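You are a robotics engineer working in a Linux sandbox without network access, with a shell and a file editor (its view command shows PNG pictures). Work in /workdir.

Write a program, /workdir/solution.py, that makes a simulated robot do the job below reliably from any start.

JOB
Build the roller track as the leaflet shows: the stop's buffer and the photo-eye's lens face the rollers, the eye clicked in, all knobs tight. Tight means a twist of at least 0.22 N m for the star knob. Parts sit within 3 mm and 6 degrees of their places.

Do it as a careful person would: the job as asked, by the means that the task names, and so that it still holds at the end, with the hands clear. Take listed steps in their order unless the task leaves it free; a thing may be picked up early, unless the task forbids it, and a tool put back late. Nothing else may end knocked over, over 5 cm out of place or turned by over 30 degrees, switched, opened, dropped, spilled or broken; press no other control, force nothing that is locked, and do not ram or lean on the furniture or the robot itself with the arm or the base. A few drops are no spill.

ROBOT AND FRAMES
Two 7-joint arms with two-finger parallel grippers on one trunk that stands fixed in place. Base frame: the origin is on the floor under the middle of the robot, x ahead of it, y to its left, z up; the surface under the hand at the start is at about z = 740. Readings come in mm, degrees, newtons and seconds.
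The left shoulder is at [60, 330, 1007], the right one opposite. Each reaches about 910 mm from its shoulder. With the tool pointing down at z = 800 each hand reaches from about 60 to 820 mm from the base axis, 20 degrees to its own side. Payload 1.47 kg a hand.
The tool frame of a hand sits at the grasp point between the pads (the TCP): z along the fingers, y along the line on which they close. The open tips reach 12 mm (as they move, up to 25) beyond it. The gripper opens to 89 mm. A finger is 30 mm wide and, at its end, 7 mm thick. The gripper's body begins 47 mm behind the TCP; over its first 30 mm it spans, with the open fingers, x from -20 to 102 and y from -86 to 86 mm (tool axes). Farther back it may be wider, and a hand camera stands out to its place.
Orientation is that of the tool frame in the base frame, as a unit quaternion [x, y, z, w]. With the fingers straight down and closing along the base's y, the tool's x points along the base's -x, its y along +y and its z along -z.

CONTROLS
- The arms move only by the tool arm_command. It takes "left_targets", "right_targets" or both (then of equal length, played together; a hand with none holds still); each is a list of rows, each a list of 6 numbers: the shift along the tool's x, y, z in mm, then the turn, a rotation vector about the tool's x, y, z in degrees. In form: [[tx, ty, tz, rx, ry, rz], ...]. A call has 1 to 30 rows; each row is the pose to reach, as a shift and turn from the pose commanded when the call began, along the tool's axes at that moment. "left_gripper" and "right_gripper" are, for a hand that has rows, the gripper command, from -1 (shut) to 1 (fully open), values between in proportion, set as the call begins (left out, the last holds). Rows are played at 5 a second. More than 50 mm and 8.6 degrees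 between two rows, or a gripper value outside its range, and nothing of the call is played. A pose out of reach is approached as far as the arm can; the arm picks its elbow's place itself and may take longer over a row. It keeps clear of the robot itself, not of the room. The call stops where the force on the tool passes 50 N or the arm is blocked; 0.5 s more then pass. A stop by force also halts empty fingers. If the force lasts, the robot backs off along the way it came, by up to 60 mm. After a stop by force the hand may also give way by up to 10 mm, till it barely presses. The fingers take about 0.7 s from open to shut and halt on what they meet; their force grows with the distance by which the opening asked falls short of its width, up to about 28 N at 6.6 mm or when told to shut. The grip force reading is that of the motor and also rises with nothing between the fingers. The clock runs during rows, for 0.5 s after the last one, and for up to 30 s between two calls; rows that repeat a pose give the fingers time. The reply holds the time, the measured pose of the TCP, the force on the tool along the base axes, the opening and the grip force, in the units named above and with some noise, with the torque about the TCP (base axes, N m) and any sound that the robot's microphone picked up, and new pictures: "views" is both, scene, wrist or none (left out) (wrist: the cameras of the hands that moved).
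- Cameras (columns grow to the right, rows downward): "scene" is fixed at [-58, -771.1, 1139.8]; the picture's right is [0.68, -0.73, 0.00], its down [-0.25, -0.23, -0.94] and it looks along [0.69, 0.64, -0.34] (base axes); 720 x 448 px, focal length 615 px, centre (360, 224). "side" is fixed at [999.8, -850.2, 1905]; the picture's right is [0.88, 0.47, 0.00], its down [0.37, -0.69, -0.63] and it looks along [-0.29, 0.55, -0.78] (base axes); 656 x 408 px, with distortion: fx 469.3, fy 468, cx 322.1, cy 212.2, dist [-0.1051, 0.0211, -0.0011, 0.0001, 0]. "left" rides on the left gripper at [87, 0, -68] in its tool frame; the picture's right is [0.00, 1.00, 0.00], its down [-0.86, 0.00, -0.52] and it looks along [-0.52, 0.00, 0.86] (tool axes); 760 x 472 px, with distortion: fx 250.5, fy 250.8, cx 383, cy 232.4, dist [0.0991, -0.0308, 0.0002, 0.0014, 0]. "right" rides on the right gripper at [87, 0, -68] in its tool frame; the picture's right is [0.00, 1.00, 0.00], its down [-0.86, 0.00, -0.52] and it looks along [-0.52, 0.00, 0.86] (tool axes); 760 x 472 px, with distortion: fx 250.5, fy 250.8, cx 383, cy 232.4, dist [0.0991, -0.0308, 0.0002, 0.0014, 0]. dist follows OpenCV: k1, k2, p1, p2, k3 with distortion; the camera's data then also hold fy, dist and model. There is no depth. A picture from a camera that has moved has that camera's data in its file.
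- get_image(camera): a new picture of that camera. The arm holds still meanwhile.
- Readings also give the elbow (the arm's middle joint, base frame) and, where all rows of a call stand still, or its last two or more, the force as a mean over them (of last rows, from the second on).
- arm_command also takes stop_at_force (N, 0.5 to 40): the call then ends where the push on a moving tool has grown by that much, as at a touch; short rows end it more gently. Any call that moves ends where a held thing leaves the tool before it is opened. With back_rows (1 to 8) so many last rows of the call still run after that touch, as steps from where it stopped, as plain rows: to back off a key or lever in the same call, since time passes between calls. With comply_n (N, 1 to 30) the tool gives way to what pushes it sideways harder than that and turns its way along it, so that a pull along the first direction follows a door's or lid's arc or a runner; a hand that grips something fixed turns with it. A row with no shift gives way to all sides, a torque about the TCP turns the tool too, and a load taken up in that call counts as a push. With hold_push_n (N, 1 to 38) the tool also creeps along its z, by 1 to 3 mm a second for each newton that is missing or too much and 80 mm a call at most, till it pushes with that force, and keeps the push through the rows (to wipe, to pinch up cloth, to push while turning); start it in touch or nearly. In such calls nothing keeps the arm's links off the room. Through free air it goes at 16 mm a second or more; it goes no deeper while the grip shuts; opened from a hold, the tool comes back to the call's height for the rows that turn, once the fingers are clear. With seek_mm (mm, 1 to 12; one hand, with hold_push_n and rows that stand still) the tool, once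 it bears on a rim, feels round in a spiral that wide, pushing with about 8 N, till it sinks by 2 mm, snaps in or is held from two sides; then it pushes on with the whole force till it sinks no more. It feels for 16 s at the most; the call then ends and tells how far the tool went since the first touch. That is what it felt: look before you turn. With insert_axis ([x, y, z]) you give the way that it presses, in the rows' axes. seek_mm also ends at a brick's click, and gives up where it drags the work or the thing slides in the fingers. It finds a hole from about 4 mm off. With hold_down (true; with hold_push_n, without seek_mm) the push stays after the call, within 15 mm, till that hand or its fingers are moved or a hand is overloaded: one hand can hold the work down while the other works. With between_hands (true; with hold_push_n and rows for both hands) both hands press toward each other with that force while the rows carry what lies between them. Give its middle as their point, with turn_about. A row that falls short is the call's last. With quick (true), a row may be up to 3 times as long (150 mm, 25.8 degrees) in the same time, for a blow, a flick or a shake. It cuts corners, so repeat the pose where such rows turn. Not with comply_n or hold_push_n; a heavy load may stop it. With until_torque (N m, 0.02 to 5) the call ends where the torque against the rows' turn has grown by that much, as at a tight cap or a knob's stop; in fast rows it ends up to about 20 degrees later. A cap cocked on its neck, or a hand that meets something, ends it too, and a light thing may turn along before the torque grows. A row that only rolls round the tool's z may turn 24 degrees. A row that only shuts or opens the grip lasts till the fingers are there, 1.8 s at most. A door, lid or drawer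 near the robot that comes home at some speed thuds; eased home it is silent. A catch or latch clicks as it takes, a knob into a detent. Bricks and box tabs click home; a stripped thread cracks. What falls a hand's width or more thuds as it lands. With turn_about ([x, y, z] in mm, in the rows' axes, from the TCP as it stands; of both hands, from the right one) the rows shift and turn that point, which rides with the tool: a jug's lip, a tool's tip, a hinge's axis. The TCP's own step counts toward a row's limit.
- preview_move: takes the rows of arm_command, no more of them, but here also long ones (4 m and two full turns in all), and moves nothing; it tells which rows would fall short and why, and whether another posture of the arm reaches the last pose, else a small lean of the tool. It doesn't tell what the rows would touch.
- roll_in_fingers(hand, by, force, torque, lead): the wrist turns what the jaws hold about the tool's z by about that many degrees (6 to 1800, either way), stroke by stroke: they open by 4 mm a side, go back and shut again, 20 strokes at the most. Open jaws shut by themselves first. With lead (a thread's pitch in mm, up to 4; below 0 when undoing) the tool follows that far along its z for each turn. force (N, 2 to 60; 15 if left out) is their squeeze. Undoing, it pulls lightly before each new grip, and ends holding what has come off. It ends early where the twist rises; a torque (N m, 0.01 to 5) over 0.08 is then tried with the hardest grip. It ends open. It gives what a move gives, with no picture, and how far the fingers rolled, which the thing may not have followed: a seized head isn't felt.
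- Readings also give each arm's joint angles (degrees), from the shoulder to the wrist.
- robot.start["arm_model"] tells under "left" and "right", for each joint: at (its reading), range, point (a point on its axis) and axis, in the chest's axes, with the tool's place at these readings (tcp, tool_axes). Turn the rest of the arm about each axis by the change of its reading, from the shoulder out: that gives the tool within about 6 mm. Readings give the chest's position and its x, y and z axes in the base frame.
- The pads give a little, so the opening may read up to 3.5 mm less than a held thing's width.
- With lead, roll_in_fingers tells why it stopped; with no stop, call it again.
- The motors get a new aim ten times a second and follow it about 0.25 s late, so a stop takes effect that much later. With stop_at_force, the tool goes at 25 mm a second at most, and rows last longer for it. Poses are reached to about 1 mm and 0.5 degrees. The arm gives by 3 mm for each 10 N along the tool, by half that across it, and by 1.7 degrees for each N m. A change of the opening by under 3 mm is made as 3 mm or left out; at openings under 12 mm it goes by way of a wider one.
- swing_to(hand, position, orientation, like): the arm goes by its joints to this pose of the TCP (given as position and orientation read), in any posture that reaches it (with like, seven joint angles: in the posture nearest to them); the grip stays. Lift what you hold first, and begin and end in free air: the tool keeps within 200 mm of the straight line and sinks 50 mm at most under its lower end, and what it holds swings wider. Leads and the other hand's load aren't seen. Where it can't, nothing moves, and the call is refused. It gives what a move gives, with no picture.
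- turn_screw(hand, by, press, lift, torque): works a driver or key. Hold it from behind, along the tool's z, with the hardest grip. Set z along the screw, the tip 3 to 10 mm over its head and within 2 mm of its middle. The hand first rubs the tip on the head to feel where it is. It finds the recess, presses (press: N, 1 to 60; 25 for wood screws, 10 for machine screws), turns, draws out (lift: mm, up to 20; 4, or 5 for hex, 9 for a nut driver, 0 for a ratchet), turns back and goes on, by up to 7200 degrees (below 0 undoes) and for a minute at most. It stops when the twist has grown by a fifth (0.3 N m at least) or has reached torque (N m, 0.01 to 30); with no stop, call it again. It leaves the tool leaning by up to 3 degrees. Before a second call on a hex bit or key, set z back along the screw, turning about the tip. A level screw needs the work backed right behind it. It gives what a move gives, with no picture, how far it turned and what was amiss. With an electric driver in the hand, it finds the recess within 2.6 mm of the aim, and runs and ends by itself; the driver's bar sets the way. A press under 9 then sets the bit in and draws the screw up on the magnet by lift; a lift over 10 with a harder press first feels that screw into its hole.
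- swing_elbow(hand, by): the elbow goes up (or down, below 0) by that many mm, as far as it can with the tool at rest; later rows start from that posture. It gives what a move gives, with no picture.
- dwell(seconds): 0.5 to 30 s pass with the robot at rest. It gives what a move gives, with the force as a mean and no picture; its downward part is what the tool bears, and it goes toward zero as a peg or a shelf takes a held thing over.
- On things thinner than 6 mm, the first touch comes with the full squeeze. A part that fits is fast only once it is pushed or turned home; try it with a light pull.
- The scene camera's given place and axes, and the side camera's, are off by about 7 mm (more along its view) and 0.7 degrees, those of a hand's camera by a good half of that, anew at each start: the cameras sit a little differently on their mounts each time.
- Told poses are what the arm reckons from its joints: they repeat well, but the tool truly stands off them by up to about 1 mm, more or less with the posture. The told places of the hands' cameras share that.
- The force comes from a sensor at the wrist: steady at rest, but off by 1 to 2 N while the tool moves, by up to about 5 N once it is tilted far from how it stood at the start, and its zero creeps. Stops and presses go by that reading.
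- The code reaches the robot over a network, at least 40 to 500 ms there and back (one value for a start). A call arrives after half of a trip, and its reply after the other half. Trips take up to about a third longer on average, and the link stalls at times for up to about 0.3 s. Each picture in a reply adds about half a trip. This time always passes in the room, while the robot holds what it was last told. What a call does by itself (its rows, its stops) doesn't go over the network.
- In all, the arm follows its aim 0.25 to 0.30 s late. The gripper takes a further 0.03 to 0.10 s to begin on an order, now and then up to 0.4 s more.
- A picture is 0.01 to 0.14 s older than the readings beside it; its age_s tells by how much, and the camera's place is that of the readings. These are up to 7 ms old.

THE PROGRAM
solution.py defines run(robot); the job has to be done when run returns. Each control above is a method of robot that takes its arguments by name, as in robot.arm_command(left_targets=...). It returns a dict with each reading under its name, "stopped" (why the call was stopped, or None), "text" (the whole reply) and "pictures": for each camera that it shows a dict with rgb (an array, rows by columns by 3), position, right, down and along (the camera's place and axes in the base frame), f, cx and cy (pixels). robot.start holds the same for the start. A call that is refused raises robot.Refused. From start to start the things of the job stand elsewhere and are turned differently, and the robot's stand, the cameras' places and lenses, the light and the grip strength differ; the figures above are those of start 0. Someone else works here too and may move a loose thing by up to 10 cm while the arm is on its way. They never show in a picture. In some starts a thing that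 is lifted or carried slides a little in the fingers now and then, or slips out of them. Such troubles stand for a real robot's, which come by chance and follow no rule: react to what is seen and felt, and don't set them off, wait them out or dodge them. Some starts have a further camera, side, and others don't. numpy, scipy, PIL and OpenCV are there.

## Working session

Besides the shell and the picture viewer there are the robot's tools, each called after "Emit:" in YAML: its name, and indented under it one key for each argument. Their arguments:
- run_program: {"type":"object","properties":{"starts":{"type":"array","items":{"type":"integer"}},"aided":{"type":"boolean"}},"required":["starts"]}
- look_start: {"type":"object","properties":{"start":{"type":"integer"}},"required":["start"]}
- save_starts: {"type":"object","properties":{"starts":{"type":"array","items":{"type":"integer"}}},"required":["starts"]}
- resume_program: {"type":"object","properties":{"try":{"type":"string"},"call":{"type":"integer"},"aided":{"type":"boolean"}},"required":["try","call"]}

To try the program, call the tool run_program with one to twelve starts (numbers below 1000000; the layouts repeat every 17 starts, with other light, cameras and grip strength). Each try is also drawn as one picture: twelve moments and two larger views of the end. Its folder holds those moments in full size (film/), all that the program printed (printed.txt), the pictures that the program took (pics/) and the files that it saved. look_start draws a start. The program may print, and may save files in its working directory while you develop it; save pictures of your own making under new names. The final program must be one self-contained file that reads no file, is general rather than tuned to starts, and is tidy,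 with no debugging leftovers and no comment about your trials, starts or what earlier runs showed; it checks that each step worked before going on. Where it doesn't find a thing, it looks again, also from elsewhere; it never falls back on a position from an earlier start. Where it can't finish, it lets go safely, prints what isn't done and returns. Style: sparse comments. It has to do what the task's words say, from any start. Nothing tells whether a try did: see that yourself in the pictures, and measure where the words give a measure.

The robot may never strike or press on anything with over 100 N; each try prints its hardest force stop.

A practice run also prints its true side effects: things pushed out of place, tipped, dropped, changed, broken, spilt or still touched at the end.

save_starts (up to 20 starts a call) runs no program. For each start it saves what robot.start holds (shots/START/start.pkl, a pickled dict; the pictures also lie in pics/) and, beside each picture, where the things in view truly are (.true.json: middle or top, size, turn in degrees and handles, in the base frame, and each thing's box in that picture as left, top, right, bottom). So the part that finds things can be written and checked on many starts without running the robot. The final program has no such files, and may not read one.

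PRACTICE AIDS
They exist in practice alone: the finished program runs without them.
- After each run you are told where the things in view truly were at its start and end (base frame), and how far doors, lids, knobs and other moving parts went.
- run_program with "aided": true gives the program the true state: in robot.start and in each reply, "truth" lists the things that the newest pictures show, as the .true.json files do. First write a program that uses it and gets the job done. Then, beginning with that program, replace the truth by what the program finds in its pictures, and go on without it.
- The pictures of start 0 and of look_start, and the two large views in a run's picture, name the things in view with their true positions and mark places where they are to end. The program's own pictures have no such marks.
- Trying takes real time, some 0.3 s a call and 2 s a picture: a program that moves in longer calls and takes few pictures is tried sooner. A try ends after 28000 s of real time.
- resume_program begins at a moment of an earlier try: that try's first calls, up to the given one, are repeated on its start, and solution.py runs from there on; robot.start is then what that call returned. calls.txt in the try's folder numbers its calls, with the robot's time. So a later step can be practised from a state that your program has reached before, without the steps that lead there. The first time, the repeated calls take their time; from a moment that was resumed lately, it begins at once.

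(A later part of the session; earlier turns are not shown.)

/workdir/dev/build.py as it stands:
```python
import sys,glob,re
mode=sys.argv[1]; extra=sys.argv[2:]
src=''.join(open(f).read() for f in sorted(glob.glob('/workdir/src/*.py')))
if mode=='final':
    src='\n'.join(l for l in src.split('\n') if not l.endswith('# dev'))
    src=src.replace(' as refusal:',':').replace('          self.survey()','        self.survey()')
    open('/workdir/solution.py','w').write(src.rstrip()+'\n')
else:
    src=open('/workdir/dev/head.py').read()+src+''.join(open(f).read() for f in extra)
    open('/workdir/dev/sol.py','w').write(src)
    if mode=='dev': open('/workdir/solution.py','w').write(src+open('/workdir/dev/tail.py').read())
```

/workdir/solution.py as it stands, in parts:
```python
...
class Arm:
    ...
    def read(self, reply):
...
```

```bash
cd /workdir; cat src/d_arm.py src/e_plan.py
```

```text
# ---------------------------------------------------------------- arms

UPPER_ARM, FOREARM, WRIST = (293.0, 52.5), (342.5, 77.5), (247.0, 76.0)
FULL_OPEN = 88.7


class Arm:
    def __init__(self, robot, name):
        self.robot, self.name = robot, name
        self.side = 1 if name == "left" else -1
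        self.signs = np.array([-self.side, 1] * 3 + [-self.side])
        self.shoulder = np.add(robot.start["chest position"], robot.start["arm_model"][name]["point"][0])
        self.mount, self.bench_tone = np.eye(4), np.array([0.31, -0.03, 4.7])
        self.read(robot.start)
        self.aim, self.readings, self.opening, self.idle_force = self.pose, 1, FULL_OPEN, self.force
        self.load, self.held, self.load_width = None, None, 0.0
        self.load_seen, self.clicked = False, False

    def read(self, reply):
        self.reply = reply
        self.pose = shift(reply[self.name + "_position"])
        self.pose[:3, :3] = Rotation.from_quat(reply[self.name + "_orientation"]).as_matrix()
        self.joints = np.array(reply[self.name + "_joint angles"]) * self.signs
        self.width = reply[self.name + "_gripper_width"]
        self.force = np.array(reply.get(self.name + "_mean force", reply[self.name + "_force"]), float)
        self.torque = np.array(reply[self.name + "_wrist_torque"], float)

    def solve(self, poses):
        """Joint angles with the arm in the plane of the tool's axis, and the reach that is left."""
        axis = poses[..., :3, 2]
        flange = poses[..., :3, 3] - WRIST[0] * axis - self.shoulder
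        out = unit(flange - dot(flange, axis)[..., None] * axis)
        wrist = flange - WRIST[1] * out
        upper, fore = np.hypot(*UPPER_ARM), np.hypot(*FOREARM)
        span = np.clip(norm(wrist), 100, upper + fore - 0.1)
        back = np.degrees(np.arccos((upper ** 2 + span ** 2 - fore ** 2) / (2 * upper * span))
                          + np.arctan2(UPPER_ARM[1], UPPER_ARM[0]))
        ahead = np.degrees(np.arccos((fore ** 2 + span ** 2 - upper ** 2) / (2 * fore * span))
                           + np.arctan2(FOREARM[1], FOREARM[0]))
        pitch = np.degrees(np.arctan2(norm(wrist[..., :2]), wrist[..., 2]))
        bend = np.degrees(np.arctan2(dot(wrist, out), dot(wrist, axis)))
        joints = [bearing(wrist), pitch - back, 0 * span, back + ahead, 0 * span, bend - ahead,
                  angle_about(axis, out, poses[..., :3, 0])]
        return np.stack(joints, axis=-1), upper + fore - norm(wrist)

    def strain(self, poses):
        """How awkward the poses are for the arm; infinite where it cannot take them."""
        joints, spare = self.solve(poses)
        across = np.cross(Z, unit((poses[..., :3, 3] - self.shoulder) * [1, 1, 0]))
        sideways, roll = np.abs(dot(poses[..., :3, 2], across)), np.abs(joints[..., 6])
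        fine = (spare > 4) & (joints[..., 3] < 168) & (sideways < 0.7) & (roll < 150)
        fine &= poses[..., 1, 3] * self.side > -230
        cost = (np.maximum(30 - spare, 0) / 12) ** 2 + (roll / 125) ** 4 + (sideways / 0.4) ** 2
        return np.where(fine, cost + (np.maximum(20 - joints[..., 5], 0) / 30) ** 2, np.inf)

    def in_reach(self, pose):
        """The pose, drawn toward the shoulder as far as needed."""
        inward = unit((self.shoulder - pose[:3, 3]) * [1, 1, 0])
        while self.solve(pose)[1] < 4 and dot(self.shoulder - pose[:3, 3], inward) > 300:
            pose = shift(3 * inward) @ pose
        return pose

    def hull(self):
        """Points on the hand and its load, in the tool's frame."""
        points = hand_points(round(self.width / 10) * 10, 3)
        return np.vstack(points + ((apply(self.held, self.load.kind.cloud),) if self.load else ()))

    def send(self, rows, **options):
        options[self.name + "_gripper"] = float(np.clip(2 * self.opening / FULL_OPEN - 1, -1, 1))
        options[self.name + "_targets"] = np.round(rows, 3).tolist()
        try:
            self.read(self.robot.arm_command(**options))
        except self.robot.Refused as refusal:
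            log("  refused", refusal)  # dev
            raise Setback("a move was refused")
        self.clicked |= "snap" in self.reply["text"] or "click" in self.reply["text"]
        for l in self.reply["text"].split("\n"):  # dev
            if "heard" in l or "out of reach" in l or "clear" in l: log("  text", l[:150])  # dev
        return self.reply["stopped"]

    def expect(self, pose=None):
        """Keeps track of the commanded pose, which stops and short reaches reset unseen."""
        if pose is None or "out of reach" in self.reply["text"] and norm((pose - self.pose)[:3, 3]) > 2:
            self.aim, self.readings = self.pose, 1
        elif norm(self.force - self.idle_force) > 4:
            self.aim = pose
        else:
            self.readings = min(self.readings + 1, 6) if norm((pose - self.pose)[:3, 3]) < 2.5 else 1
            self.aim = blend(pose, self.pose, 1 / self.readings)

    def follow(self, poses, **options):
        """Plays the poses as rows; tells whether all were played."""
        for first in range(0, len(poses), 30):
            batch = poses[first:first + 30]
            steps = [inv(self.aim) @ pose for pose in batch]
            if self.send([np.r_[step[:3, 3], rotvec_of(step)] for step in steps], **options):
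                self.expect()
                log("  stop", self.name, self.reply["stopped"][:110], self.pose[:3, 3], self.force)  # dev
                return False
            self.expect(batch[-1])
        return True

    def line(self, start, goal, step):
        count = int(max(norm((goal - start)[:3, 3]) / step, norm(rotvec_of(inv(start) @ goal)) / 8)) + 1
        return [blend(start, goal, (i + 1) / count) for i in range(count)]

    def move(self, goal, step=40, rest=1, **options):
        return self.follow(self.line(self.aim, goal, step) + [goal] * rest, **options)

    def confirm(self, goal, tolerance):
        if norm((goal - self.pose)[:3, 3]) > tolerance:
            raise Setback("the hand did not get there")

    def grip(self, opening, rows=2):
        self.opening = opening
        self.follow([self.aim] * rows)

    def lower(self, goal, force, slow_at=()):
        """Goes down until it meets that force, slowly near the given heights over the goal."""
        start, poses = self.aim, []
        total = height = max(norm((goal - start)[:3, 3]), 0.1)
        while height > 0:
            height -= 1.5 if any(-3 < height - h < 6 for h in slow_at) else 4.5
            poses.append(blend(goal, start, max(height, 0) / total))
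        free = self.follow(poses, stop_at_force=force)
        if free and norm((self.aim - self.pose)[:3, 3]) > 2:
            self.ease()
        return free

    def lift(self, height):
        """Goes up slowly; tells whether the load came along without resisting."""
        return self.lower(self.in_reach(raised(self.aim, height)), 14)

    def ease(self):
        """Takes back the push with which the hand bears on something."""
        self.move(self.pose, 5)

    def look(self):
        self.follow([self.aim], views="wrist")
        self.idle_force = self.force
        snapshot("look")  # dev
        return View(self, self.reply["pictures"][self.name])

    def sweep(self, start, goal):
        """A straight way that turns the hand the way round that its last joint allows."""
        (lean0, yaw0), (lean1, yaw1) = lean_and_yaw(start), lean_and_yaw(goal)
        here, there = self.solve(np.array([start, goal]))[0]
        expected = (there - here) @ [1, 0, 0, 0, 0, 0, -1]
        yaw = expected + wrap(yaw1 - yaw0 - expected)
        travel = (goal - start)[:3, 3]
        count = int(max(norm(travel) / 38, (abs(yaw) + norm(lean1 - lean0)) / 8)) + 1
        return [shift(start[:3, 3] + travel * s) @ turn(lean0 + (lean1 - lean0) * s)
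                @ turn(Z * (yaw0 + yaw * s)) @ DOWN for s in np.linspace(0, 1, count + 1)[1:]]

    def swing(self, goal):
        """Goes to a pose in free air and takes the elbow-up posture there."""
        with suppress(self.robot.Refused):
            self.read(self.robot.swing_to(
                hand=self.name, position=goal[:3, 3].tolist(),
                orientation=Rotation.from_matrix(goal[:3, :3]).as_quat().tolist(),
                like=(self.solve(goal)[0] * self.signs).tolist()))
            self.expect()

    def raise_elbow(self):
        """Rows let the elbow drift sideways, which would bring a joint to its end."""
        if abs(self.joints[2]) > 30:
            log("  elbow", self.name, self.joints.round())  # dev
            with suppress(self.robot.Refused):
                self.read(self.robot.swing_elbow(hand=self.name, by=300))
                self.expect(self.aim)
        if abs(self.joints[2]) > 65:
            log("  elbow flipped", self.name, self.joints.round())  # dev
            high = self.in_reach(raised(self.aim, max(1040 - self.aim[2, 3], 0)))
            if self.move(high):
                self.swing(high)

    def home(self):
        return tool_pose([370, 400 * self.side, 1000], 180, 15)


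# ---------------------------------------------------------------- room to move

GRID, GRID_CORNER, GRID_SHAPE = 2.0, np.array([0.0, -900.0]), (900, 650)
HAND_BOXES = (((-24, -52, -100), (24, 52, -46)), ((-38, -54, -150), (38, 54, -100)), ((-48, -48, -290), (48, 48, -150)),
              ((-63, -20, -133), (-30, 20, -88)), ((30, -7, -140), (90, 7, -90)), ((70, -17, -104), (112, 17, -62)))
FINGER_STEPS = ((15, 7, 0, 11), (15, 12.5, 11, 38), (14, 21, 38, 50), (14, 33, 50, 62), (8, 50, 62, 95))
LEAST_PLAY, HOVER, REGRASP_COST = 3.5, 60.0, 7.0

Move = namedtuple("Move", "cost body arm grasp source target final")


def skin(low, high, step):
    axes = [np.linspace(a, b, int((abs(b - a) - 0.1) / step) + 2) for a, b in zip(low, high)]
    points = np.array(list(product(*axes)))
    return points[((points == low) | (points == high)).any(1)]


@lru_cache(None)
def hand_points(width, play):
    """Points on the fingers, open by that much on each side of the width, and on the rest of the hand."""
    tip, inner = tip_length(width), width / 2
    steps = [skin((-half, side * inner, tip - high), (half, side * (inner + play + thick), tip - low), 7.6 + low / 7)
             for half, thick, low, high in FINGER_STEPS for side in (-1, 1)]
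    return np.vstack(steps[:4]), np.vstack(steps[4:] + [skin(*box, 17 if box[0][2] > -200 else 32) for box in HAND_BOXES])


class Relief:
    """The heights of the things on the bench, widened by 0, 2, 6 and 12 mm."""

    def __init__(self, bodies):
        self.heights = np.zeros(GRID_SHAPE, np.float32)
        solids = [apply(body.pose, solid) for body in bodies for solid in body.kind.shape.solids]
        for solid in sorted(solids, key=lambda points: points[:, 2].max()):
            paint(self.heights, (solid[:, :2] - GRID_CORNER) / GRID, float(solid[:, 2].max() - BENCH))
        self.layers = cv2.merge([grown(self.heights, radius) for radius in (0, 1, 3, 6)])

    def gaps(self, poses, points):
        """For each pose and widening, the least height of the points over the things."""
        gaps = [np.zeros((0, 4))]
        for first in range(0, len(poses), 300):
            rows = np.float32(shift(-GRID_CORNER, -BENCH) @ poses[first:first + 300])
            x, y, z = (rows[:, i] @ np.float32(np.c_[points, np.ones(len(points))].T) for i in range(3))
            under = cv2.remap(self.layers, x / GRID, y / GRID, cv2.INTER_NEAREST)
            gaps.append(np.stack([(z - under[..., i]).min(1) for i in range(4)], axis=1))
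        return np.vstack(gaps)

    def crowding(self, tools, width, play=LEAST_PLAY):
        """How tight it is for the hand at these poses; infinite where it would touch something."""
        fingers, bulk = (self.gaps(tools, points) for points in hand_points(width, play))
        cost = (fingers < [3, 1.5, 1.5, 1.5]) @ [1, 5, 1.5, 0.3] + (bulk < [0, 0, 3, 10]) @ [0, 0, 6, 1.5]
        return np.where((fingers[:, 0] > 1.5) & (bulk[:, 1] > 2), cost, np.inf)


def grasp_options(arms, kind, pose, relief, rise, most=12):
    """For each arm and grasp of the part at this pose: the cost, and the twin of the pose to use."""
    tools = pose @ kind.twins @ kind.grasps[:, None]
    steep = tools[..., 2, 2] < -0.48
    costs = np.full((len(arms),) + steep.shape, np.inf)
    for arm, cost in zip(arms, costs):
        strain = np.maximum(arm.strain(tools[steep]), arm.strain(raised(tools[steep], rise)))
        cost[steep] = strain + (tools[steep][:, 2, 1] / 0.3) ** 2
        cost[cost > np.sort(cost, axis=1)[:, :most][:, -1:]] = np.inf
    for width in np.unique(kind.widths):
        chosen = np.isfinite(costs).any(0) & (kind.widths == width)[:, None]
        costs[:, chosen] += relief.crowding(tools[chosen], width)
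    return costs.min(2).ravel(), costs.argmin(2).ravel()


def free_places(arms, kind, rests, relief, bench):
    """Poses in which the part can be put down on the bench for a new grasp."""
    blocked = np.ones(GRID_SHAPE, np.uint8)
    paint(blocked, (bench[:, :2] - GRID_CORNER) / GRID, 0)
    from_edge = cv2.distanceTransform(1 - blocked, cv2.DIST_L2, 3) * GRID
    room = cv2.distanceTransform((relief.heights == 0).astype(np.uint8), cv2.DIST_L2, 3) * GRID
    spots = np.array(list(product(range(280, 780, 15), range(-540, 541, 15))), float)
    distances = np.array([norm(spots - arm.shoulder[:2]) for arm in arms])
    merit = (np.minimum(sample(room, (spots - GRID_CORNER) / GRID)[0], 80)
             - 0.15 * np.clip(distances.max(0) - 620, 0, 250) - 0.4 * np.maximum(distances.min(0) - 600, 0))
    spots, places = spots[np.argsort(-merit)], []
    for rest in rests:
        upright = is_upright(kind, rest)
        for yaw in [0] if upright else range(0, 360, 45):
            footprint = apply(turn(Z * yaw) @ rest, kind.cloud)[:, :2]
            cells = (spots[:, None] + footprint - GRID_CORNER) / GRID
            free = spots[(sample(room, cells).min(1) > 14) & (sample(from_edge, cells).min(1) > 12)]
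            for _ in range(16 if upright else 8):
                if len(free):
                    places.append(shift(free[0], 0) @ turn(Z * yaw) @ rest)
                    free = free[norm(free - free[0]) > 75]
    return places


def plan_move(arms, body, goals, relief, places=(), later=None, skew=0):
    """The first move of the cheapest way to one of the goals, with new grasps at the given places.

    With the relief of a later time, the part is only put aside for then. With a skew, the
    closing fingers turn it by that angle."""
    kind, count = body.kind, len(body.kind.grasps)
    handling = (kind.costs + body.wariness).ravel() + REGRASP_COST
    skewed = about(body.middle(), turn(Z * skew)) @ body.pose
    start, start_twins = grasp_options(arms, kind, skewed, relief, HOVER)
    ends = [grasp_options(arms, kind, goal, later or relief, kind.entry + 12) for goal in goals]
    ends += [grasp_options(arms, kind, place, later or relief, HOVER, 4) for place in places]
    costs, twins = map(np.array, zip(*ends))
    to_go = np.r_[np.zeros(len(goals)), np.full(len(places), np.inf)]
    for _ in range(3):
        to_go = np.minimum(to_go, (costs + handling + (costs + to_go[:, None]).min(0)).min(1))
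    totals = start + handling + costs + to_go[:, None]
    totals[:len(goals)] += np.inf if later or skew else 0
    end, choice = np.unravel_index(totals.argmin(), totals.shape)
    return Move(totals[end, choice], body, arms[choice // count], choice % count,
                inv(body.pose) @ skewed @ kind.twins[start_twins[choice]],
                [*goals, *places][end] @ kind.twins[twins[end, choice]], end < len(goals))
```

```bash
cd /workdir; sed -n 1,370p src/f_job.py
```

```text
# ---------------------------------------------------------------- the job

FRAME_SLACK, ASKEW_SLACK = [3, 3, 0.4, 0.06, 0.06, 1.5], [8, 8, 8, 8, 8, 10]
STOP_TORQUE, PROOF_TORQUE, PITCH, KNOB_WIDTH = 0.36, 0.3, 1.25, 37.3
TRIES, PERCHES = 10, (30, 66)
SEARCH_OFFSETS = ((0, 0, 0), (0, 0, 0), (0.9, 0, 0), (-0.9, 0, 0), (0, 0.9, 0), (0, -0.9, 0), (0, 0, 0.5), (0, 0, -0.5),
                  (1.3, 1.3, 0), (-1.3, -1.3, 0), (1.3, -1.3, 0), (-1.3, 1.3, 0),
                  (2.4, 0, 0), (-2.4, 0, 0), (0, 2.4, 0), (0, -2.4, 0))


class Unfinished(Exception):
    """The job cannot be finished."""


def cheapest(moves):
    return min(moves, key=lambda move: move.cost)


class Job:
    def __init__(self, robot):
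        self.arms = [Arm(robot, name) for name in ("left", "right")]
        self.bodies, self.frame, self.bench = [], None, None
        self.working, self.move, self.step = None, None, 0

    def loose(self, *kinds):
        return [body for body in self.bodies if body.kind in kinds and body.seat is None]

    def missing(self, kind):
        return kind.count - sum(body.kind is kind for body in self.bodies)

    def others(self, body):
        return [other for other in self.bodies if other is not body]

    def relief(self, without=None):
        return Relief(self.others(without))

    # ------------------------------------------------------------ getting about

    def route(self, arm, goal):
        """A way to the goal that keeps the hand and its load clear of everything."""
        relief, points, margin = self.relief(arm.load), arm.hull(), 24 if arm.load else 12
        best, best_gap = None, -np.inf
        for inward, height in product((0, 70, 140, 220), range(800, 1085, 25)):
            corners = []
            for pose in (arm.aim, goal):
                pull = inward * unit((arm.shoulder - pose[:3, 3]) * [1, 1, 0]) * (pose[0, 3] > 560)
                corners.append(arm.in_reach(shift(pull + Z * max(height - pose[2, 3], 0)) @ pose))
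            across = [arm.in_reach(pose) for pose in arm.sweep(*corners)]
            fine = np.array([blend(a, b, s) for a, b in zip(corners[:1] + across, across) for s in (0.3, 0.65, 1)])
            slopes = np.array([blend(a, b, s) for a, b in zip((arm.aim, goal), corners) for s in np.arange(1, 9) / 8])
            floor = relief.gaps(np.array([arm.aim, goal]), points)[:, 0].min()
            gap = min(relief.gaps(fine, points)[:, 3].min() - margin,
                      (fine[:, 2] @ np.c_[points, np.ones(len(points))].T).min() - BENCH - 48,
                      relief.gaps(slopes, points)[:, 0].min() - min(floor, 5) + 1)
            if gap > best_gap:
                best_gap, best = gap, [pose for a, b in zip(corners[:1] + across, across) for pose in arm.line(a, b, 45)]
                if norm((corners[0] - arm.aim)[:3, 3]) > 2:
                    best = arm.line(arm.aim, corners[0], 35) + corners[:1] + best
                if norm((corners[1] - goal)[:3, 3]) > 2:
                    best = best + corners[1:] + arm.line(corners[1], goal, 25)
            if gap > 0:
                break
        log("  route", arm.name, goal[:3, 3], "inward", inward, "height", height, "gap", best_gap, len(best))  # dev
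        if best_gap < -3 - margin:
            raise Setback("there is no clear way")
        return best + [goal]

    def travel(self, arm, goal, opening=FULL_OPEN):
        if self.working not in (None, arm):
            self.park(self.working)
        self.working = arm
        if not arm.load:
            arm.opening = opening
        arm.raise_elbow()
        arrived = arm.follow(self.route(arm, goal))
        self.check_load(arm)
        if not arrived:
            raise Setback("the hand was stopped on its way")
        arm.confirm(goal, 15)

    def park(self, arm):
        self.travel(arm, arm.home())
        if abs(arm.joints[2]) > 15:
            arm.swing(arm.home())

    def check_load(self, arm):
        if arm.load:
            arm.load.pose = arm.pose @ arm.held
            if abs(arm.width - arm.load_width) > 4:
                raise Setback(f"the {arm.load.kind.name} slipped out")

    # ------------------------------------------------------------ looking

    def overview(self, arm, extra=False):
        side = arm.side
        if extra:
            return [tool_pose([260, 480 * side, 930], 180, 5), tool_pose([480, 560 * side, 920], 180 + 30 * side, 25),
                    tool_pose([720, 480 * side, 900], 180, 35), tool_pose([330, 150 * side, 930], 180 - 60 * side, 10)]
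        return [tool_pose([500, 400 * side, 950], 180, 25), tool_pose([650, 400 * side, 950], 180, 33),
                tool_pose([470, 130 * side, 960], 180 - 20 * side, 25)]

    def frame_view(self, arm, place):
        x, y, side = place[0], place[1], arm.side
        return [tool_pose([x - 40, y + 60 * side, 940], 90 * side, 10),
                tool_pose([x - 40, y + 120 * side, 940], -90 * side, 10),
                tool_pose([x, y + 40 * side, 930], 180 - 25 * side, 25),
                tool_pose([x + 50, y + 100 * side, 915], 180 - 25 * side, 30)]

    def tour(self, arm, poses):
        """Pictures from those of the poses that the hand can get to."""
        views, relief = [], self.relief(arm.load)
        points = arm.hull() if arm.load else np.vstack(hand_points(FULL_OPEN, 3))
        for pose in map(arm.in_reach, poses):
            with suppress(Setback):
                gap = relief.gaps(pose[None], points)[0, 3]
                self.travel(arm, arm.in_reach(raised(pose, max(12 - gap, 0))))
                views.append(arm.look())
        return views

    def survey(self):
        views = []
        for arm in self.arms:
            arm.swing(arm.home())
            views.append(arm.look())
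        for arm in self.arms:
            views += self.tour(arm, self.overview(arm))
            places = [pose[:3, 3] for pose in frame_hunches(views)] or [(500, 0)]
            views += self.tour(arm, self.frame_view(arm, places[0]))
        for arm in self.arms[::-1]:
            if not self.find_frame(views):
                views += self.tour(arm, self.overview(arm, True))
        if not self.find_frame(views):
            raise Unfinished("the track frame was not found")
        x, y = self.frame.pose[:2, 3]
        behind = (np.array([x + 100, y - 400]), np.array([x + 600, y + 400]))
        self.bodies += find(LEAFLET, views, self.bodies, None, 1, behind)
        self.bodies += find(RACK, views, self.bodies, None, 1)
        self.find_parts(views)
        for arm in self.arms[::-1]:
            if any(self.missing(kind) for kind in PARTS):
                views += self.tour(arm, self.overview(arm, True))
                self.find_parts(views)
        for body in self.loose(*PARTS):
            body.oriented = body.oriented or orient(body, views, self.bodies)
            refit(body, nearest_views(views, body.middle()) or views, self.bodies, resting_slack(body.kind))
        for body in self.bodies: log("have", body.kind.name, body.middle(), bearing(body.pose[:, 0]))  # dev

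    def find_frame(self, views):
        guesses = [] if self.frame else [Body(FRAME, pose) for pose in frame_hunches(views)]
        guesses.sort(key=lambda body: -fit(body, views, [], resting_slack(), (20, 14, 10, 7)))
        for frame in guesses:
            score = calibrate(frame, views, [], (14, 10, 7, 4, 2.5, 2))
            log("frame", score, frame.pose[:3, 3], bearing(frame.pose[:, 0]))  # dev
            if score > 0.62:
                self.frame, self.bodies = frame, [frame]
                break
            for view in views:
                view.arm.mount = np.eye(4)
                view.place(10)
        return self.frame is not None

    def find_parts(self, views):
        self.bench = bench_outline(views)
        for kind in PARTS:
            if self.missing(kind):
                usual = kind.rests[:2 if kind in (STEEL, RUBBER) else 1]
                self.bodies += find(kind, views, self.bodies, self.bench, self.missing(kind), rests=usual)

    def locate(self, body, views):
        """Brings a loose part's pose up to date; gives how well it fits the pictures."""
        before, others = body.pose, self.others(body)
        score = refit(body, views, others, resting_slack())
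        if score < 0.3:
            body.pose = before
        area, thorough = around(body.middle(), 130), len(views) > 1
        for rival in find(body.kind, views, others, self.bench, 1, area, thorough=thorough) if score < 0.62 else ():
            better = refit(rival, views, others, resting_slack())
            log("  rival", body.kind.name, score, better, rival.middle() - body.middle())  # dev
            if better > max(score + 0.08, 0.5):
                body.pose, body.oriented, score = rival.pose, rival.oriented, better
        return score

    def inspect(self, place):
        """Looks at a place from three sides and locates the loose parts that lie there."""
        arm = min(self.arms, key=lambda arm: norm(arm.shoulder - place))
        ahead = shift(place[:2], 0) @ turn(Z * bearing(place - arm.shoulder))
        views = self.tour(arm, [ahead @ tool_pose([-50 - abs(yaw) / 3, -1.3 * yaw, 895], 180 + yaw, 22)
                                for yaw in (-50, 0, 50)])
        for body in self.loose(*PARTS):
            near = nearest_views(views, body.middle())
            if near and norm(apply(body.pose, body.kind.cloud)[:, :2] - place[:2]).min() < 140:
                before = body.middle()  # dev
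                self.locate(body, near)
                log("  inspected", body.kind.name, body.middle(), body.middle() - before)  # dev
        return views

    def search(self, kind, near=None):
        """Looks for a missing part near the given place, then all over the bench, and at last on top of things."""
        def spotted(views, area=WORK_AREA, rests=None):
            for slack in (None, ASKEW_SLACK) if views else ():
                for body in find(kind, views, self.bodies, self.bench, 1, area, rests, slack, thorough=True):
                    log("search", kind.name, body.middle(), rotvec_of(body.pose).round(), slack, refit(Body(kind, body.pose), nearest_views(views, body.middle()), self.bodies, FRAME_SLACK))  # dev
                    self.bodies.append(body)
                    body.oriented = body.oriented or orient(body, views, self.bodies)
                    return True
            log("search", kind.name, "nothing")  # dev
            return False

        every_view = [] if near is None else self.inspect(near)
        if every_view and spotted(every_view, around(near, 260)):
            return
        for arm in sorted(self.arms, key=lambda arm: arm is not self.working):
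            for poses in (self.overview(arm), self.frame_view(arm, self.frame.pose[:3, 3]), self.overview(arm, True)):
                new = self.tour(arm, poses)
                every_view += new
                if spotted(new):
                    return
        spotted(every_view, rests=[raised(rest, height) for rest in kind.rests for height in PERCHES])

    def look_for(self, body):
        if body in self.bodies:
            self.bodies.remove(body)
            self.search(body.kind, body.middle())

    def place_frame(self, pose):
        self.frame.pose = levelled(pose)
        for body in self.bodies:
            if body.seat is not None:
                body.pose = self.frame.pose @ body.seat

    def find_frame_again(self):
        arm, before = self.working, self.frame.pose
        views = self.tour(arm, [tool_pose(before[:3, 3] + [-60, 60 * arm.side, 250], 180 + yaw, 20) for yaw in (-40, 0, 40)])
        trials = [(0.5, before)]
        for pose in [before] + frame_hunches(views, around(before[:3, 3], 330)) if views else ():
            for reaches in ((20, 14), (10, 7), (4, 2.5, 2)):
                self.place_frame(pose)
                score, pose = fit(self.frame, views, self.bodies, resting_slack(), reaches), self.frame.pose
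            trials.append((score, pose))
        score, pose = max(trials, key=lambda trial: trial[0])
        log("frame again", score, (inv(before) @ pose)[:3, 3], rotvec_of(inv(before) @ pose))  # dev
        self.place_frame(pose)

    def track_frame(self, view):
        """Refines the frame's place, and gives it as this view shows it."""
        before = self.frame.pose
        if len(view.visible_edges(self.frame, self.bodies)[0]) < 40:
            return before
        score = fit(self.frame, [view], self.bodies, FRAME_SLACK, (8, 4, 2.5, 2))
        log("  frame", score, (inv(before) @ self.frame.pose)[:3, 3], rotvec_of(inv(before) @ self.frame.pose))  # dev
        if score < 0.45:
            self.frame.pose = before
            self.find_frame_again()
            raise Setback("the frame was not where it had been")
        seen = self.frame.pose
        self.place_frame(seen)
        return seen

    def is_reversed(self, body, view):
        """Tells whether the part's marks show it the other way round than it was taken to be."""
        before = body.pose
        if body.kind is EYE and orient(body, [view], self.bodies):
            body.oriented = True
        else:
            body.pose = before
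        return norm(rotvec_of(inv(before) @ body.pose)) > 90

    def measure_load(self, arm):
        """Finds how the part sits between the fingers; gives the picture."""
        view = arm.look()
        self.check_load(arm)
        body = arm.load
        score = fit_in_hand(body, view, apply(arm.pose, Z * (tip_length(arm.load_width) - 6)))
        log("  load", score, body.middle() - apply(arm.pose @ arm.held, body.kind.middle), rotvec_of(inv(arm.pose) @ body.pose @ inv(arm.held)))  # dev
        arm.load_seen = score > 0.5
        if not arm.load_seen:
            body.pose = arm.pose @ arm.held
        backward = arm.load_seen and self.is_reversed(body, view)
        arm.held = inv(arm.pose) @ body.pose
        if backward:
            raise Setback(f"the {body.kind.name} is held the wrong way round")
        return view

    def identify(self, body):
        """Looks at a part from its corners until it is known which way round it lies."""
        views, relief = [], self.relief()
        for yaw in bearing(body.pose[:, 1]) + np.array([45, 225, 135, 315, 0, 180, 90, 270]):
            options = [(arm, shift(body.middle()) @ turn(Z * yaw) @ tool_pose([back, 0, height], 0, lean))
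                       for arm in self.arms for back, height, lean in
                       ((0, 70, 0), (0, 70, -15), (30, 90, 0), (-60, 90, -15), (-170, 80, 60))]
            costs = [arm.strain(pose) + relief.crowding(pose[None], FULL_OPEN, 10)[0] for arm, pose in options]
            arm, pose = options[np.argmin(costs)]
            new = self.tour(arm, [pose]) if np.isfinite(min(costs)) else []
            views += new
            if new and self.locate(body, views) < 0.4:
                self.look_for(body)
                raise Setback(f"the {body.kind.name} was not where it had been")
            if new and orient(body, views, self.bodies):
                body.oriented = True
                return

    # ------------------------------------------------------------ handling

    def widest_play(self, body, tool, width):
        relief = self.relief(body)
        least = relief.crowding(tool[None], width)[0]
        for play in (14, 9, 6):
            if width + 2 * play < FULL_OPEN and relief.crowding(tool[None], width, play)[0] <= least + 0.5 < np.inf:
                return play
        return LEAST_PLAY

    def pick(self, move):
        arm, body, kind = move.arm, move.body, move.body.kind
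        grasp, width = kind.grasps[move.grasp], kind.widths[move.grasp]
        planned, self.move = body.pose @ move.source @ grasp, move
        self.travel(arm, raised(planned, HOVER))
        view = arm.look()
        score = self.locate(body, [view])
        if score > 0.45:
            self.is_reversed(body, view)
        tool = body.pose @ move.source @ grasp
        log("  seen", kind.name, score, (tool - planned)[:3, 3], rotvec_of(tool @ inv(planned)))  # dev
        if score < 0.3 or norm((tool - planned)[:3, 3]) > 12 or norm(rotvec_of(inv(planned) @ tool)) > 10:
            self.move = None
            if score < 0.3:
                self.look_for(body)
            raise Setback(f"the {kind.name} was not where it had been")
        arm.opening = width + 2 * self.widest_play(body, tool, width)
        arm.move(raised(tool, 40), rest=2)
        if not arm.lower(tool, 7):
            raise Setback("the fingers met something")
        arm.confirm(tool, 3.5)
        before = body.pose
        score = self.locate(body, [arm.look()])
        log("  close", score, (body.pose - before)[:3, 3], rotvec_of(body.pose @ inv(before)))  # dev
        if score > 0.5 and norm(body.middle() - apply(before, kind.middle)) > 12:
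            raise Setback(f"the {kind.name} is no longer between the fingers")
        body.pose = before
        arm.grip(0, 3)
        log("  gripped", arm.width, (arm.pose - tool)[:3, 3], arm.force)  # dev
        if abs(arm.width - width + 1) > 3:
            raise Setback(f"the fingers missed the {kind.name}")
        arm.load, arm.held, arm.load_width = body, inv(grasp), width
        on_frame = apply(body.pose, kind.cloud)[:, 2].min() > BENCH + 20
        free = arm.lift(kind.entry + 10 if on_frame else 15)
        mischief(self, arm)  # dev
        self.check_load(arm)
        if not free:
            self.let_go(arm)
            raise Setback(f"the {kind.name} is stuck")

    def let_go(self, arm):
        body, closing = arm.load, arm.pose[:3, 1]
        body.pose = arm.pose @ arm.held
        arm.load = None
        arm.grip(arm.load_width + 2 * min(6, self.widest_play(body, arm.pose, arm.load_width)))
        arm.move(arm.in_reach(shift(45 * unit(Z - closing * closing[2])) @ arm.aim), 15, 0)

    def put_down(self, arm, place):
        self.travel(arm, raised(place @ inv(arm.held), HOVER))
        self.measure_load(arm)
        tool = place @ inv(arm.held)
        arm.move(raised(tool, 45))
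        arm.lower(raised(tool, -12), 4, (12,))
        self.check_load(arm)
        log("  put down", (arm.pose - tool)[:3, 3], arm.force)  # dev
        if arm.pose[2, 3] - tool[2, 3] > 8:
            self.measure_load(arm)
            if arm.load_seen and arm.load.middle()[2] > apply(place, arm.load.kind.middle)[2] + 8:
                raise Setback("the place is not free")
```

```bash
cd /workdir; sed -n 371,730p src/f_job.py
```

```text
        body = arm.load
        self.let_go(arm)
        body.pose = shift(body.middle()[:2] - apply(place, body.kind.middle)[:2], 0) @ place
        if not arm.load_seen:
            self.look_for(body)
        elif body.toppled():
            self.inspect(body.middle())

    def set_aside(self, arm):
        """Puts the load on a free place that the present grasp allows."""
        body, relief = arm.load, self.relief(arm.load)
        places = np.array([place @ twin for place in self.staging_places(body, relief, True)
                           for twin in (EYE.flips if body.kind is EYE else body.kind.twins)]).reshape(-1, 4, 4)
        tools = places @ inv(arm.held)
        costs = np.maximum(arm.strain(tools), arm.strain(raised(tools, HOVER))) + (tools[:, 2, 1] / 0.15) ** 2
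        costs += 6 * (1 + tools[:, 2, 2]) + 15 * np.array([Body(body.kind, place).toppled() for place in places])
        costs += 9 * (norm(tools[:, :2, 3] - arm.pose[:2, 3]) < 30)
        best = np.argsort(costs)[:300]
        costs = costs[best] + relief.crowding(raised(tools[best], 6), arm.load_width)
        if not np.isfinite(costs).any():
            raise Setback(f"there is no place for the {body.kind.name}")
        self.put_down(arm, places[best[costs.argmin()]])

    def line_up(self, arm, seat):
        """Brings the load over its seat; gives the tool's pose for seating it."""
        name, entry = arm.load.kind.name, arm.load.kind.entry
        tool = self.frame.pose @ seat @ inv(arm.held)
        heights = [entry + 12] * 3
        if norm((tool - arm.aim)[:2, 3]) > 25:
            over_studs = STUD_TOP + 15 - apply(seat, arm.load.kind.cloud)[:, 2].min()
            choices = np.linspace(max(over_studs, entry + 32), entry + 20, 6)
            heights[:0] = [height for height in choices if np.isfinite(arm.strain(raised(tool, height)))][:1]
        for height in heights:
            planned = tool
            if norm((planned - arm.aim)[:2, 3]) > 25:
                self.travel(arm, raised(planned, height))
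            else:
                arm.move(raised(planned, height), 15)
            tool = self.track_frame(self.measure_load(arm)) @ seat @ inv(arm.held)
            if not arm.load_seen:
                raise Setback(f"the {name} is not held as it should be")
            moved, turned = norm((tool - planned)[:3, 3]), norm(rotvec_of(inv(tool) @ planned))
            if moved > 4 or turned > 4:
                room = self.relief(arm.load).crowding(raised(tool, 3)[None], arm.load_width, 1)[0]
                if turned > 20 or not np.isfinite(room + arm.strain(raised(tool, entry + 6))):
                    raise Setback(f"the {name} has slid too far in the fingers")
            elif height == heights[-1]:
                break
        arm.move(raised(tool, entry + 6), 15)
        self.check_load(arm)
        arm.confirm(raised(tool, entry + 6), 3.5)
        log("  above", inv(self.frame.pose)[:3, :3] @ (arm.pose - tool)[:3, 3], rotvec_of(arm.pose @ inv(tool)))  # dev
        return tool

    def click_in(self, arm):
        """Pushes down ever harder until the load is heard to snap in."""
        touch = arm.aim
        for depth in range(10, 50, 4):
            if arm.clicked or (arm.force - arm.idle_force)[2] > 36:
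                break
            arm.move(raised(touch, -depth), 4, 3)
            log("  pushed", depth, arm.pose[2, 3] - touch[2, 3], arm.force, arm.clicked)  # dev
        arm.ease()
        return arm.clicked

    def insert(self, arm, seat):
        body, kind = arm.load, arm.load.kind
        for x, y, yaw in SEARCH_OFFSETS:
            tool, arm.clicked = self.line_up(arm, shift(x, y, 0) @ seat @ turn(seat[2, :3] * yaw)), False
            arm.lower(raised(tool, -6), 6, (kind.entry + 6, 6))
            left = arm.pose[2, 3] - tool[2, 3]
            log("  lowered", (x, y, yaw), "left", left, "of", kind.entry, inv(self.frame.pose)[:3, :3] @ (arm.pose - tool)[:3, 3], arm.force, arm.torque)  # dev
            self.check_load(arm)
            if not -4.5 < left < kind.caught and abs(left - kind.entry) > 3:
                self.measure_load(arm)
                left = body.middle()[2] - apply(self.frame.pose @ seat, kind.middle)[2]
            if -4.5 < left < kind.caught and (kind is not EYE or self.click_in(arm)):
                return
            self.check_load(arm)
            if not arm.lift(max(kind.entry + 8 - left, 8)):
                break
        raise Setback(f"the {kind.name} does not go in")

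    def sits(self, arm, body, seat):
        """Looks for the part at its seat and over it; gives how well it was seen, and whether it is seated."""
        for rise in (0, 40):
            if rise:
                arm.move(arm.in_reach(raised(arm.aim, rise)))
            view = arm.look()
            goal, trials = self.track_frame(view) @ seat, []
            for height in (0, 0.5 * body.kind.entry, body.kind.entry):
                if not trials or trials[0][0] < 0.62:
                    body.pose = raised(goal, height)
                    score = refit(body, [view], self.bodies, [3, 3, 3, 2, 2, 12 if body.kind is KNOB else 2])
                    trials.append((score - 0.1 * (height > 0), body.pose))
            score, body.pose = max(trials, key=lambda trial: trial[0])
            off, askew = norm(body.middle() - apply(goal, body.kind.middle)), norm(rotvec_of(inv(goal) @ body.pose))
            log("  verify", body.kind.name, score, body.middle() - apply(goal, body.kind.middle), rotvec_of(inv(goal) @ body.pose))  # dev
            if score > 0.42 and off < 3 and askew < 5:
                return score, True
        return score, False

    def mount(self, move, seat):
        arm, body = move.arm, move.body
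        self.insert(arm, inv(self.frame.pose) @ move.target)
        self.let_go(arm)
        body.step, body.seat = self.step, seat
        score, seated = self.sits(arm, body, seat)
        if seated or body.kind is EYE:
            body.pose = self.frame.pose @ seat
            return
        body.step = body.seat = self.move = None
        if score < 0.42:
            self.look_for(body)
        raise Setback(f"the {body.kind.name} does not sit right")

    # ------------------------------------------------------------ knobs

    def best_stroke(self, knob):
        """The arm, grasp, first yaw and angle with which the knob is turned quickest."""
        relief, yaws, strokes = self.relief(knob), np.arange(0, -360, -4), []
        for arm, lean in product(self.arms, (0, 8, 15, 22, 30)):
            grasp = tool_pose((0, 0, 22), 0, lean) @ shift(0, 0, 8 - tip_length(KNOB_WIDTH))
            tools = np.array([shift(knob.pose[:3, 3]) @ turn(Z * yaw) @ grasp for yaw in yaws])
            fine = np.isfinite(arm.strain(raised(tools, 25)) + relief.crowding(raised(tools, -7), KNOB_WIDTH, 5))
            for first in np.nonzero(fine & ~np.roll(fine, 1))[0]:
                angle = 4 * np.roll(fine, -first).argmin() - 8
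                pace = angle / (5 + abs(angle) / (20 if lean else 60)) * (1 + 0.1 * (arm is self.working))
                strokes += [(pace, arm, grasp, yaws[first] - 2, angle)] * int(angle > 20)
        if not strokes:
            raise Setback("the star knob is out of reach")
        return max(strokes, key=lambda stroke: stroke[0])[1:]

    def holds_twist(self, arm, grasp):
        """Grips the knob anew and twists it slowly; tells whether it bears the proof torque."""
        def twist():
            return (arm.torque - np.cross((arm.pose @ inv(grasp) - arm.pose)[:3, 3], arm.force) / 1000)[2]

        arm.grip(KNOB_WIDTH + 10, 3)
        idle = twist()
        arm.grip(0, 3)
        for _ in range(12):
            arm.move(arm.aim @ inv(grasp) @ turn(-2 * Z) @ grasp, rest=2)
            log("  twist", twist() - idle, arm.force, arm.torque)  # dev
            if twist() - idle > PROOF_TORQUE:
                return True
        return False

    def tighten(self, knob):
        arm, grasp, yaw, angle = self.best_stroke(knob)
        log("  strokes", arm.name, lean_and_yaw(grasp)[0], yaw, angle)  # dev
        quick = 23.5 if grasp[2, 2] < -0.999 else 8

        def start():
            return shift(knob.pose[:3, 3]) @ turn(Z * yaw) @ grasp

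        def turned(pose, a, b, step):
            count = int(np.ceil(abs(b - a) / step))
            return [pose @ inv(grasp) @ turn(-Z * t) @ grasp for t in np.linspace(a, b, count + 1)[1:]]

        def turned_since(pose):
            return (20 - bearing((grasp @ inv(pose) @ arm.pose @ inv(grasp))[:, 0])) % 360 - 20

        self.travel(arm, raised(start(), 35), KNOB_WIDTH + 14)
        self.track_frame(arm.look())
        arm.move(raised(start(), 25))
        if not arm.lower(start(), 7):
            raise Setback("the fingers met something")
        for _ in range(int(3600 / angle) + 2):
            arm.confirm(start(), 4)
            arm.grip(0)
            if arm.width < 20:
                knob.step = knob.seat = None
            if abs(arm.width - KNOB_WIDTH) > 3.5:
                raise Setback("the fingers missed the star knob")
            arm.move(raised(arm.aim, -1.2), rest=0)
            first = arm.aim
            fast = np.clip((knob.seat[2, 3] - KNOB_TIGHT - 1) / PITCH * 360, 0, angle)
            stopped = not arm.follow(turned(first, 0, fast, quick) + turned(first, fast, angle, 8), until_torque=STOP_TORQUE)
            tight = stopped and self.holds_twist(arm, grasp)
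            reached = turned_since(first)
            log("  turned", reached, knob.seat[2, 3] - reached / 360 * PITCH, arm.width, arm.force, arm.torque, tight)  # dev
            arm.grip(KNOB_WIDTH + 10, 1)
            knob.seat = shift(knob.seat[:2, 3], max(KNOB_TIGHT, knob.seat[2, 3] - reached / 360 * PITCH))
            knob.pose = self.frame.pose @ knob.seat
            if tight:
                arm.move(arm.in_reach(raised(arm.aim, 40)), 15, 0)
                home = shift(knob.seat[:2, 3], KNOB_TIGHT)
                if knob.seat[2, 3] < KNOB_TIGHT + 1 or self.sits(arm, knob, home)[1]:
                    knob.seat, knob.pose = home, self.frame.pose @ home
                    return
                raise Setback("the star knob binds above its seat")
            arm.follow(turned(arm.aim, 0, -reached, quick) + [start()])
        raise Setback("the star knob does not get tight")

    # ------------------------------------------------------------ steps

    def staging_places(self, body, relief, every_rest=False):
        kind = body.kind
        rests = kind.rests if every_rest else [kind.resting(np.eye(4))]
        if body.pose[2, 2] < 0.9 and kind is EYE:
            rests = rests + [kind.resting(body.pose)]
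        return free_places(self.arms, kind, rests, relief, self.bench)

    def choose_move(self, kind, goal):
        reliefs = {body: self.relief(body) for body in self.loose(kind)}
        best = cheapest(plan_move(self.arms, body, [goal], relief) for body, relief in reliefs.items())
        for every_rest, skews in ((False, [0]), (True, [0, 15, -15, 28, -28] if kind is EYE else [0])):
            for (body, relief), skew in product(reliefs.items(), skews):
                if best.cost > (1000 if every_rest else 2 * REGRASP_COST + 4):
                    places = self.staging_places(body, relief, every_rest)
                    best = cheapest([best, plan_move(self.arms, body, [goal], relief, places, skew=skew)])
        return best

    def shift_to(self, body, rest):
        """Moves a loose part to any other free place, where it is let go in the given pose."""
        places = free_places(self.arms, body.kind, [rest], self.relief(), self.bench)
        move = places and plan_move(self.arms, body, places, self.relief(body))
        if not move or not np.isfinite(move.cost):
            return False
        log("shift", body.kind.name, move.arm.name, move.cost, move.target[:3, 3])  # dev
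        self.pick(move)
        self.put_down(move.arm, move.target)
        return True

    def free_up(self, kind):
        """Tips over a part that lies the wrong way up, or else clears a neighbour away from it."""
        for body in self.loose(kind):
            if kind.brink is not None and body.toppled() and self.shift_to(body, kind.brink):
                return
        pairs = [(cdist(apply(body.pose, kind.cloud), apply(other.pose, other.kind.cloud)).min(), other)
                 for body in self.loose(kind) for other in self.loose(*PARTS) if other is not body]
        for distance, other in sorted(pairs, key=lambda pair: pair[0]):
            if distance < 50 and self.shift_to(other, other.kind.resting(other.pose)):
                return
        body = self.loose(kind)[0]
        self.look_for(body)
        raise Setback(f"the {kind.name} cannot be gripped")

    def make_room(self):
        """Puts aside the parts that could no longer be gripped once this step is done."""
        kind, seat = STEPS[self.step]
        coming = Body(kind, self.frame.pose @ seat)
        for later_kind, later_seat in dict(STEPS[self.step + 1:]).items():
            for body in self.loose(later_kind):
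                now, later = self.relief(body), Relief(self.others(body) + [coming])
                costs = [(grasp_options(self.arms, later_kind, body.pose, relief, HOVER)[0]
                          + np.tile(later_kind.costs, 2)).min() for relief in (now, later)]
                if costs[1] > costs[0] + REGRASP_COST:
                    move = plan_move(self.arms, body, [self.frame.pose @ later_seat], now,
                                     self.staging_places(body, later), later)
                    log("aside", later_kind.name, costs, move.cost, move.target[:3, 3])  # dev
                    if np.isfinite(move.cost):
                        self.pick(move)
                        self.put_down(move.arm, move.target)

    def advance(self, kind, seat):
        """Makes one move toward mounting a part."""
        if not self.loose(kind):
            self.search(kind)
        if not self.loose(kind):
            raise Setback(f"no {kind.name} was found")
        for body in self.loose(kind):
            if not body.oriented:
                self.identify(body)
        move = self.choose_move(kind, self.frame.pose @ seat)
        log("move", kind.name, seat[:3, 3], move.arm.name, "cost", move.cost, "from", move.body.middle(), "to", move.target[:3, 3], "lean", norm(lean_and_yaw(move.target @ kind.grasps[move.grasp])[0]))  # dev
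        if not np.isfinite(move.cost):
            self.free_up(kind)
        elif move.final and not move.body.oriented:
            self.shift_to(move.body, kind.resting(move.body.pose))
        else:
            self.pick(move)
            self.mount(move, seat) if move.final else self.put_down(move.arm, move.target)
        self.move = None

    def do_step(self):
        kind, seat = STEPS[self.step]
        if kind is STOP:
            self.make_room()
        for _ in range(6):
            mounted = [body for body in self.bodies if body.step == self.step]
            if mounted:
                return self.tighten(mounted[0]) if kind is KNOB else None
            self.advance(kind, seat)
        raise Setback(f"the {kind.name} cannot be brought to its seat")

    def empty_hand(self):
        """Puts down what the working hand holds and lifts it clear; gives a part that it has lost."""
        arm = self.working
        body = arm.load
        if body:
            arm.grip(0, 3)
            body.pose = arm.pose @ arm.held
            if abs(arm.width - arm.load_width) < 4:
                return self.set_aside(arm) if arm.lift(body.kind.entry + 10) else self.let_go(arm)
            arm.load = None
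        arm.grip(min(arm.width + 8 * (arm.opening == 0), FULL_OPEN))
        arm.move(arm.in_reach(raised(arm.aim, 50)), 15, 0)
        return body

    def recover(self):
        move, self.move = self.move, None
        held = self.working.load
        if move:
            grasps = move.body.kind.grasps
            alike = np.einsum("gij,ij->g", grasps[:, :3, :3], grasps[move.grasp, :3, :3]) > 2.99
            move.body.wariness[self.arms.index(move.arm)] += 1 + 2 * alike
        lost = self.empty_hand()
        if lost:
            self.look_for(lost)
        elif move and not held and move.body in self.loose(*PARTS):
            self.look_for(move.body) if move.body.wariness.max() > 3 else self.inspect(move.body.middle())

    def build(self):
        first = resume(self)  # dev
        if first is None:  # dev
          self.survey()
        while self.step < len(STEPS):
            snapshot("step")  # dev
            for attempt in range(TRIES):
                try:
                    if attempt:
                        self.recover()
                    self.do_step()
                    break
                except Setback as setback:
                    trouble = setback
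                    log("SETBACK", setback); print(self.step, setback)  # dev
            else:
                raise Unfinished(trouble)
            self.step += 1

    def retire(self):
        """Leaves the hands empty and clear of the work."""
        arm = self.working
        for _ in range(3):
            with suppress(Setback):
                if self.step < len(STEPS):
                    self.empty_hand()
                return self.park(arm)
        with suppress(Setback):
            if arm.load:
                arm.lower(raised(arm.aim, BENCH - arm.aim[2, 3]), 4)
                self.let_go(arm)
            arm.move(arm.in_reach(raised(arm.aim, max(1000 - arm.aim[2, 3], 0))))


def run(robot):
    job = Job(robot)
    JOB[:] = [job]  # dev
    try:
        job.build()
    except (Unfinished, Setback) as trouble:
        print(f"Stopped, as {trouble}. Not done:", ", ".join(kind.name for kind, _ in STEPS[job.step:]))
    if job.working:
        job.retire()
```

```bash
cd /workdir/dev && python3 build.py dev mis.py && python3 -c "import ast;ast.parse(open('/workdir/solution.py').read())" && cat head.py tail.py
```

```text
import numpy as np
np.set_printoptions(precision=2, suppress=True, linewidth=220)
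LOG = []
def log(*a):
    s = ' '.join(f'{x:.2f}' if isinstance(x, (float, np.floating)) else str(x) for x in a)
    for f in LOG: f(s)
JOB = []
def state_of(j):
    return dict(bodies=[(b.kind.name, b.pose, b.seat, b.oriented, b.step) for b in j.bodies], outline=j.bench, step=getattr(j, 'step', None), working=j.working and j.working.name,
                arms=[{k: (j.bodies.index(v) if k == 'load' and v in j.bodies else None if k == 'load' else v) for k, v in vars(a).items() if k not in ('robot', 'reply')} for a in j.arms])
def restore(j, st):
    KN = {k.name: k for k in (FRAME, RACK, LEAFLET) + PARTS}
    j.bodies = []
    for n, P, seat, o, *k in st['bodies']:
        b = Body(KN[n], P); b.seat, b.oriented, b.step = seat, o, (k or [None])[0]; j.bodies.append(b)
    j.step = st['step'] or 0
    j.frame = j.bodies[0] if j.bodies else None; j.bench = st["outline"] if st["outline"] is None or st["outline"].shape[1] == 3 else np.c_[st["outline"], np.full(len(st["outline"]), 740.)]
    for a, d in zip(j.arms, st['arms']):
        vars(a).update(d); a.load = None if d['load'] is None else j.bodies[d['load']]
    j.working = {a.name: a for a in j.arms}.get(st['working'])
def snapshot(tag):
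    import pickle
    if JOB and hasattr(JOB[0].arms[0].robot, 'n'):
        with open('state.pkl', 'ab') as f: pickle.dump((JOB[0].arms[0].robot.n, tag, state_of(JOB[0])), f)
def states(run):
    import pickle
    out = []
    with open(run + '/state.pkl', 'rb') as f:
        while True:
            try: out.append(pickle.load(f))
            except Exception: return out
def resume(j):
    import os
    if j.arms[0].robot.start.get('time', 0) < 1: return None
    here = np.array(j.arms[0].robot.start['left_position'] + j.arms[0].robot.start['right_position'])
    for line in open('/workdir/dev/resume.txt'):
        run, n = line.split()
        st = [s for k, t, s in states('/workdir/runs/' + run) if k == int(n) and t == 'step'][0]
        if np.abs(np.r_[st['arms'][0]['pose'][:3, 3], st['arms'][1]['pose'][:3, 3]] - here).max() < 3:
            restore(j, st); return st['step']


def mischief(job, arm): pass


import pickle as _pk, time as _tm, traceback as _tb
class _Rec:
    def __init__(s, robot):
        s.r = robot; s.Refused = robot.Refused; s.start = dict(_pk.load(open('/workdir/shots/0/start.pkl', 'rb')), **robot.start); s.n = 0; s.t = robot.start.get('time', 0)
        s.f = open('rec.pkl', 'wb'); s.dump('start', {}, robot.start)
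    def dump(s, name, kw, r):
        if isinstance(r, dict):
            r = dict(r); r['pictures'] = {k: dict(v, rgb=cv2.imencode('.png', v['rgb'])[1] if name == 'start' and 0 else None) for k, v in (r.get('pictures') or {}).items()}
        _pk.dump((s.n, name, kw, r), s.f); s.f.flush()
    def __getattr__(s, name):
        def call(**kw):
            s.n += 1
            try: r = getattr(s.r, name)(**kw)
            except s.Refused as e:
                s.dump(name, kw, str(e)); raise
            s.t = r.get('time', s.t); s.dump(name, kw, r); return r
        return call
_run = run
def run(robot):
    cv2.setNumThreads(1)
    rec = _Rec(robot); f = open('log.txt', 'w')
    LOG[:] = [lambda s: (f.write(f'[{rec.n} {rec.t:.0f}] {s}\n'), f.flush())]
    try: _run(rec)
    except Exception:
        log(_tb.format_exc()); print(_tb.format_exc()[-700:])
    log('end cpu', _tm.process_time(), 'rss', __import__('resource').getrusage(0).ru_maxrss // 1000)
```

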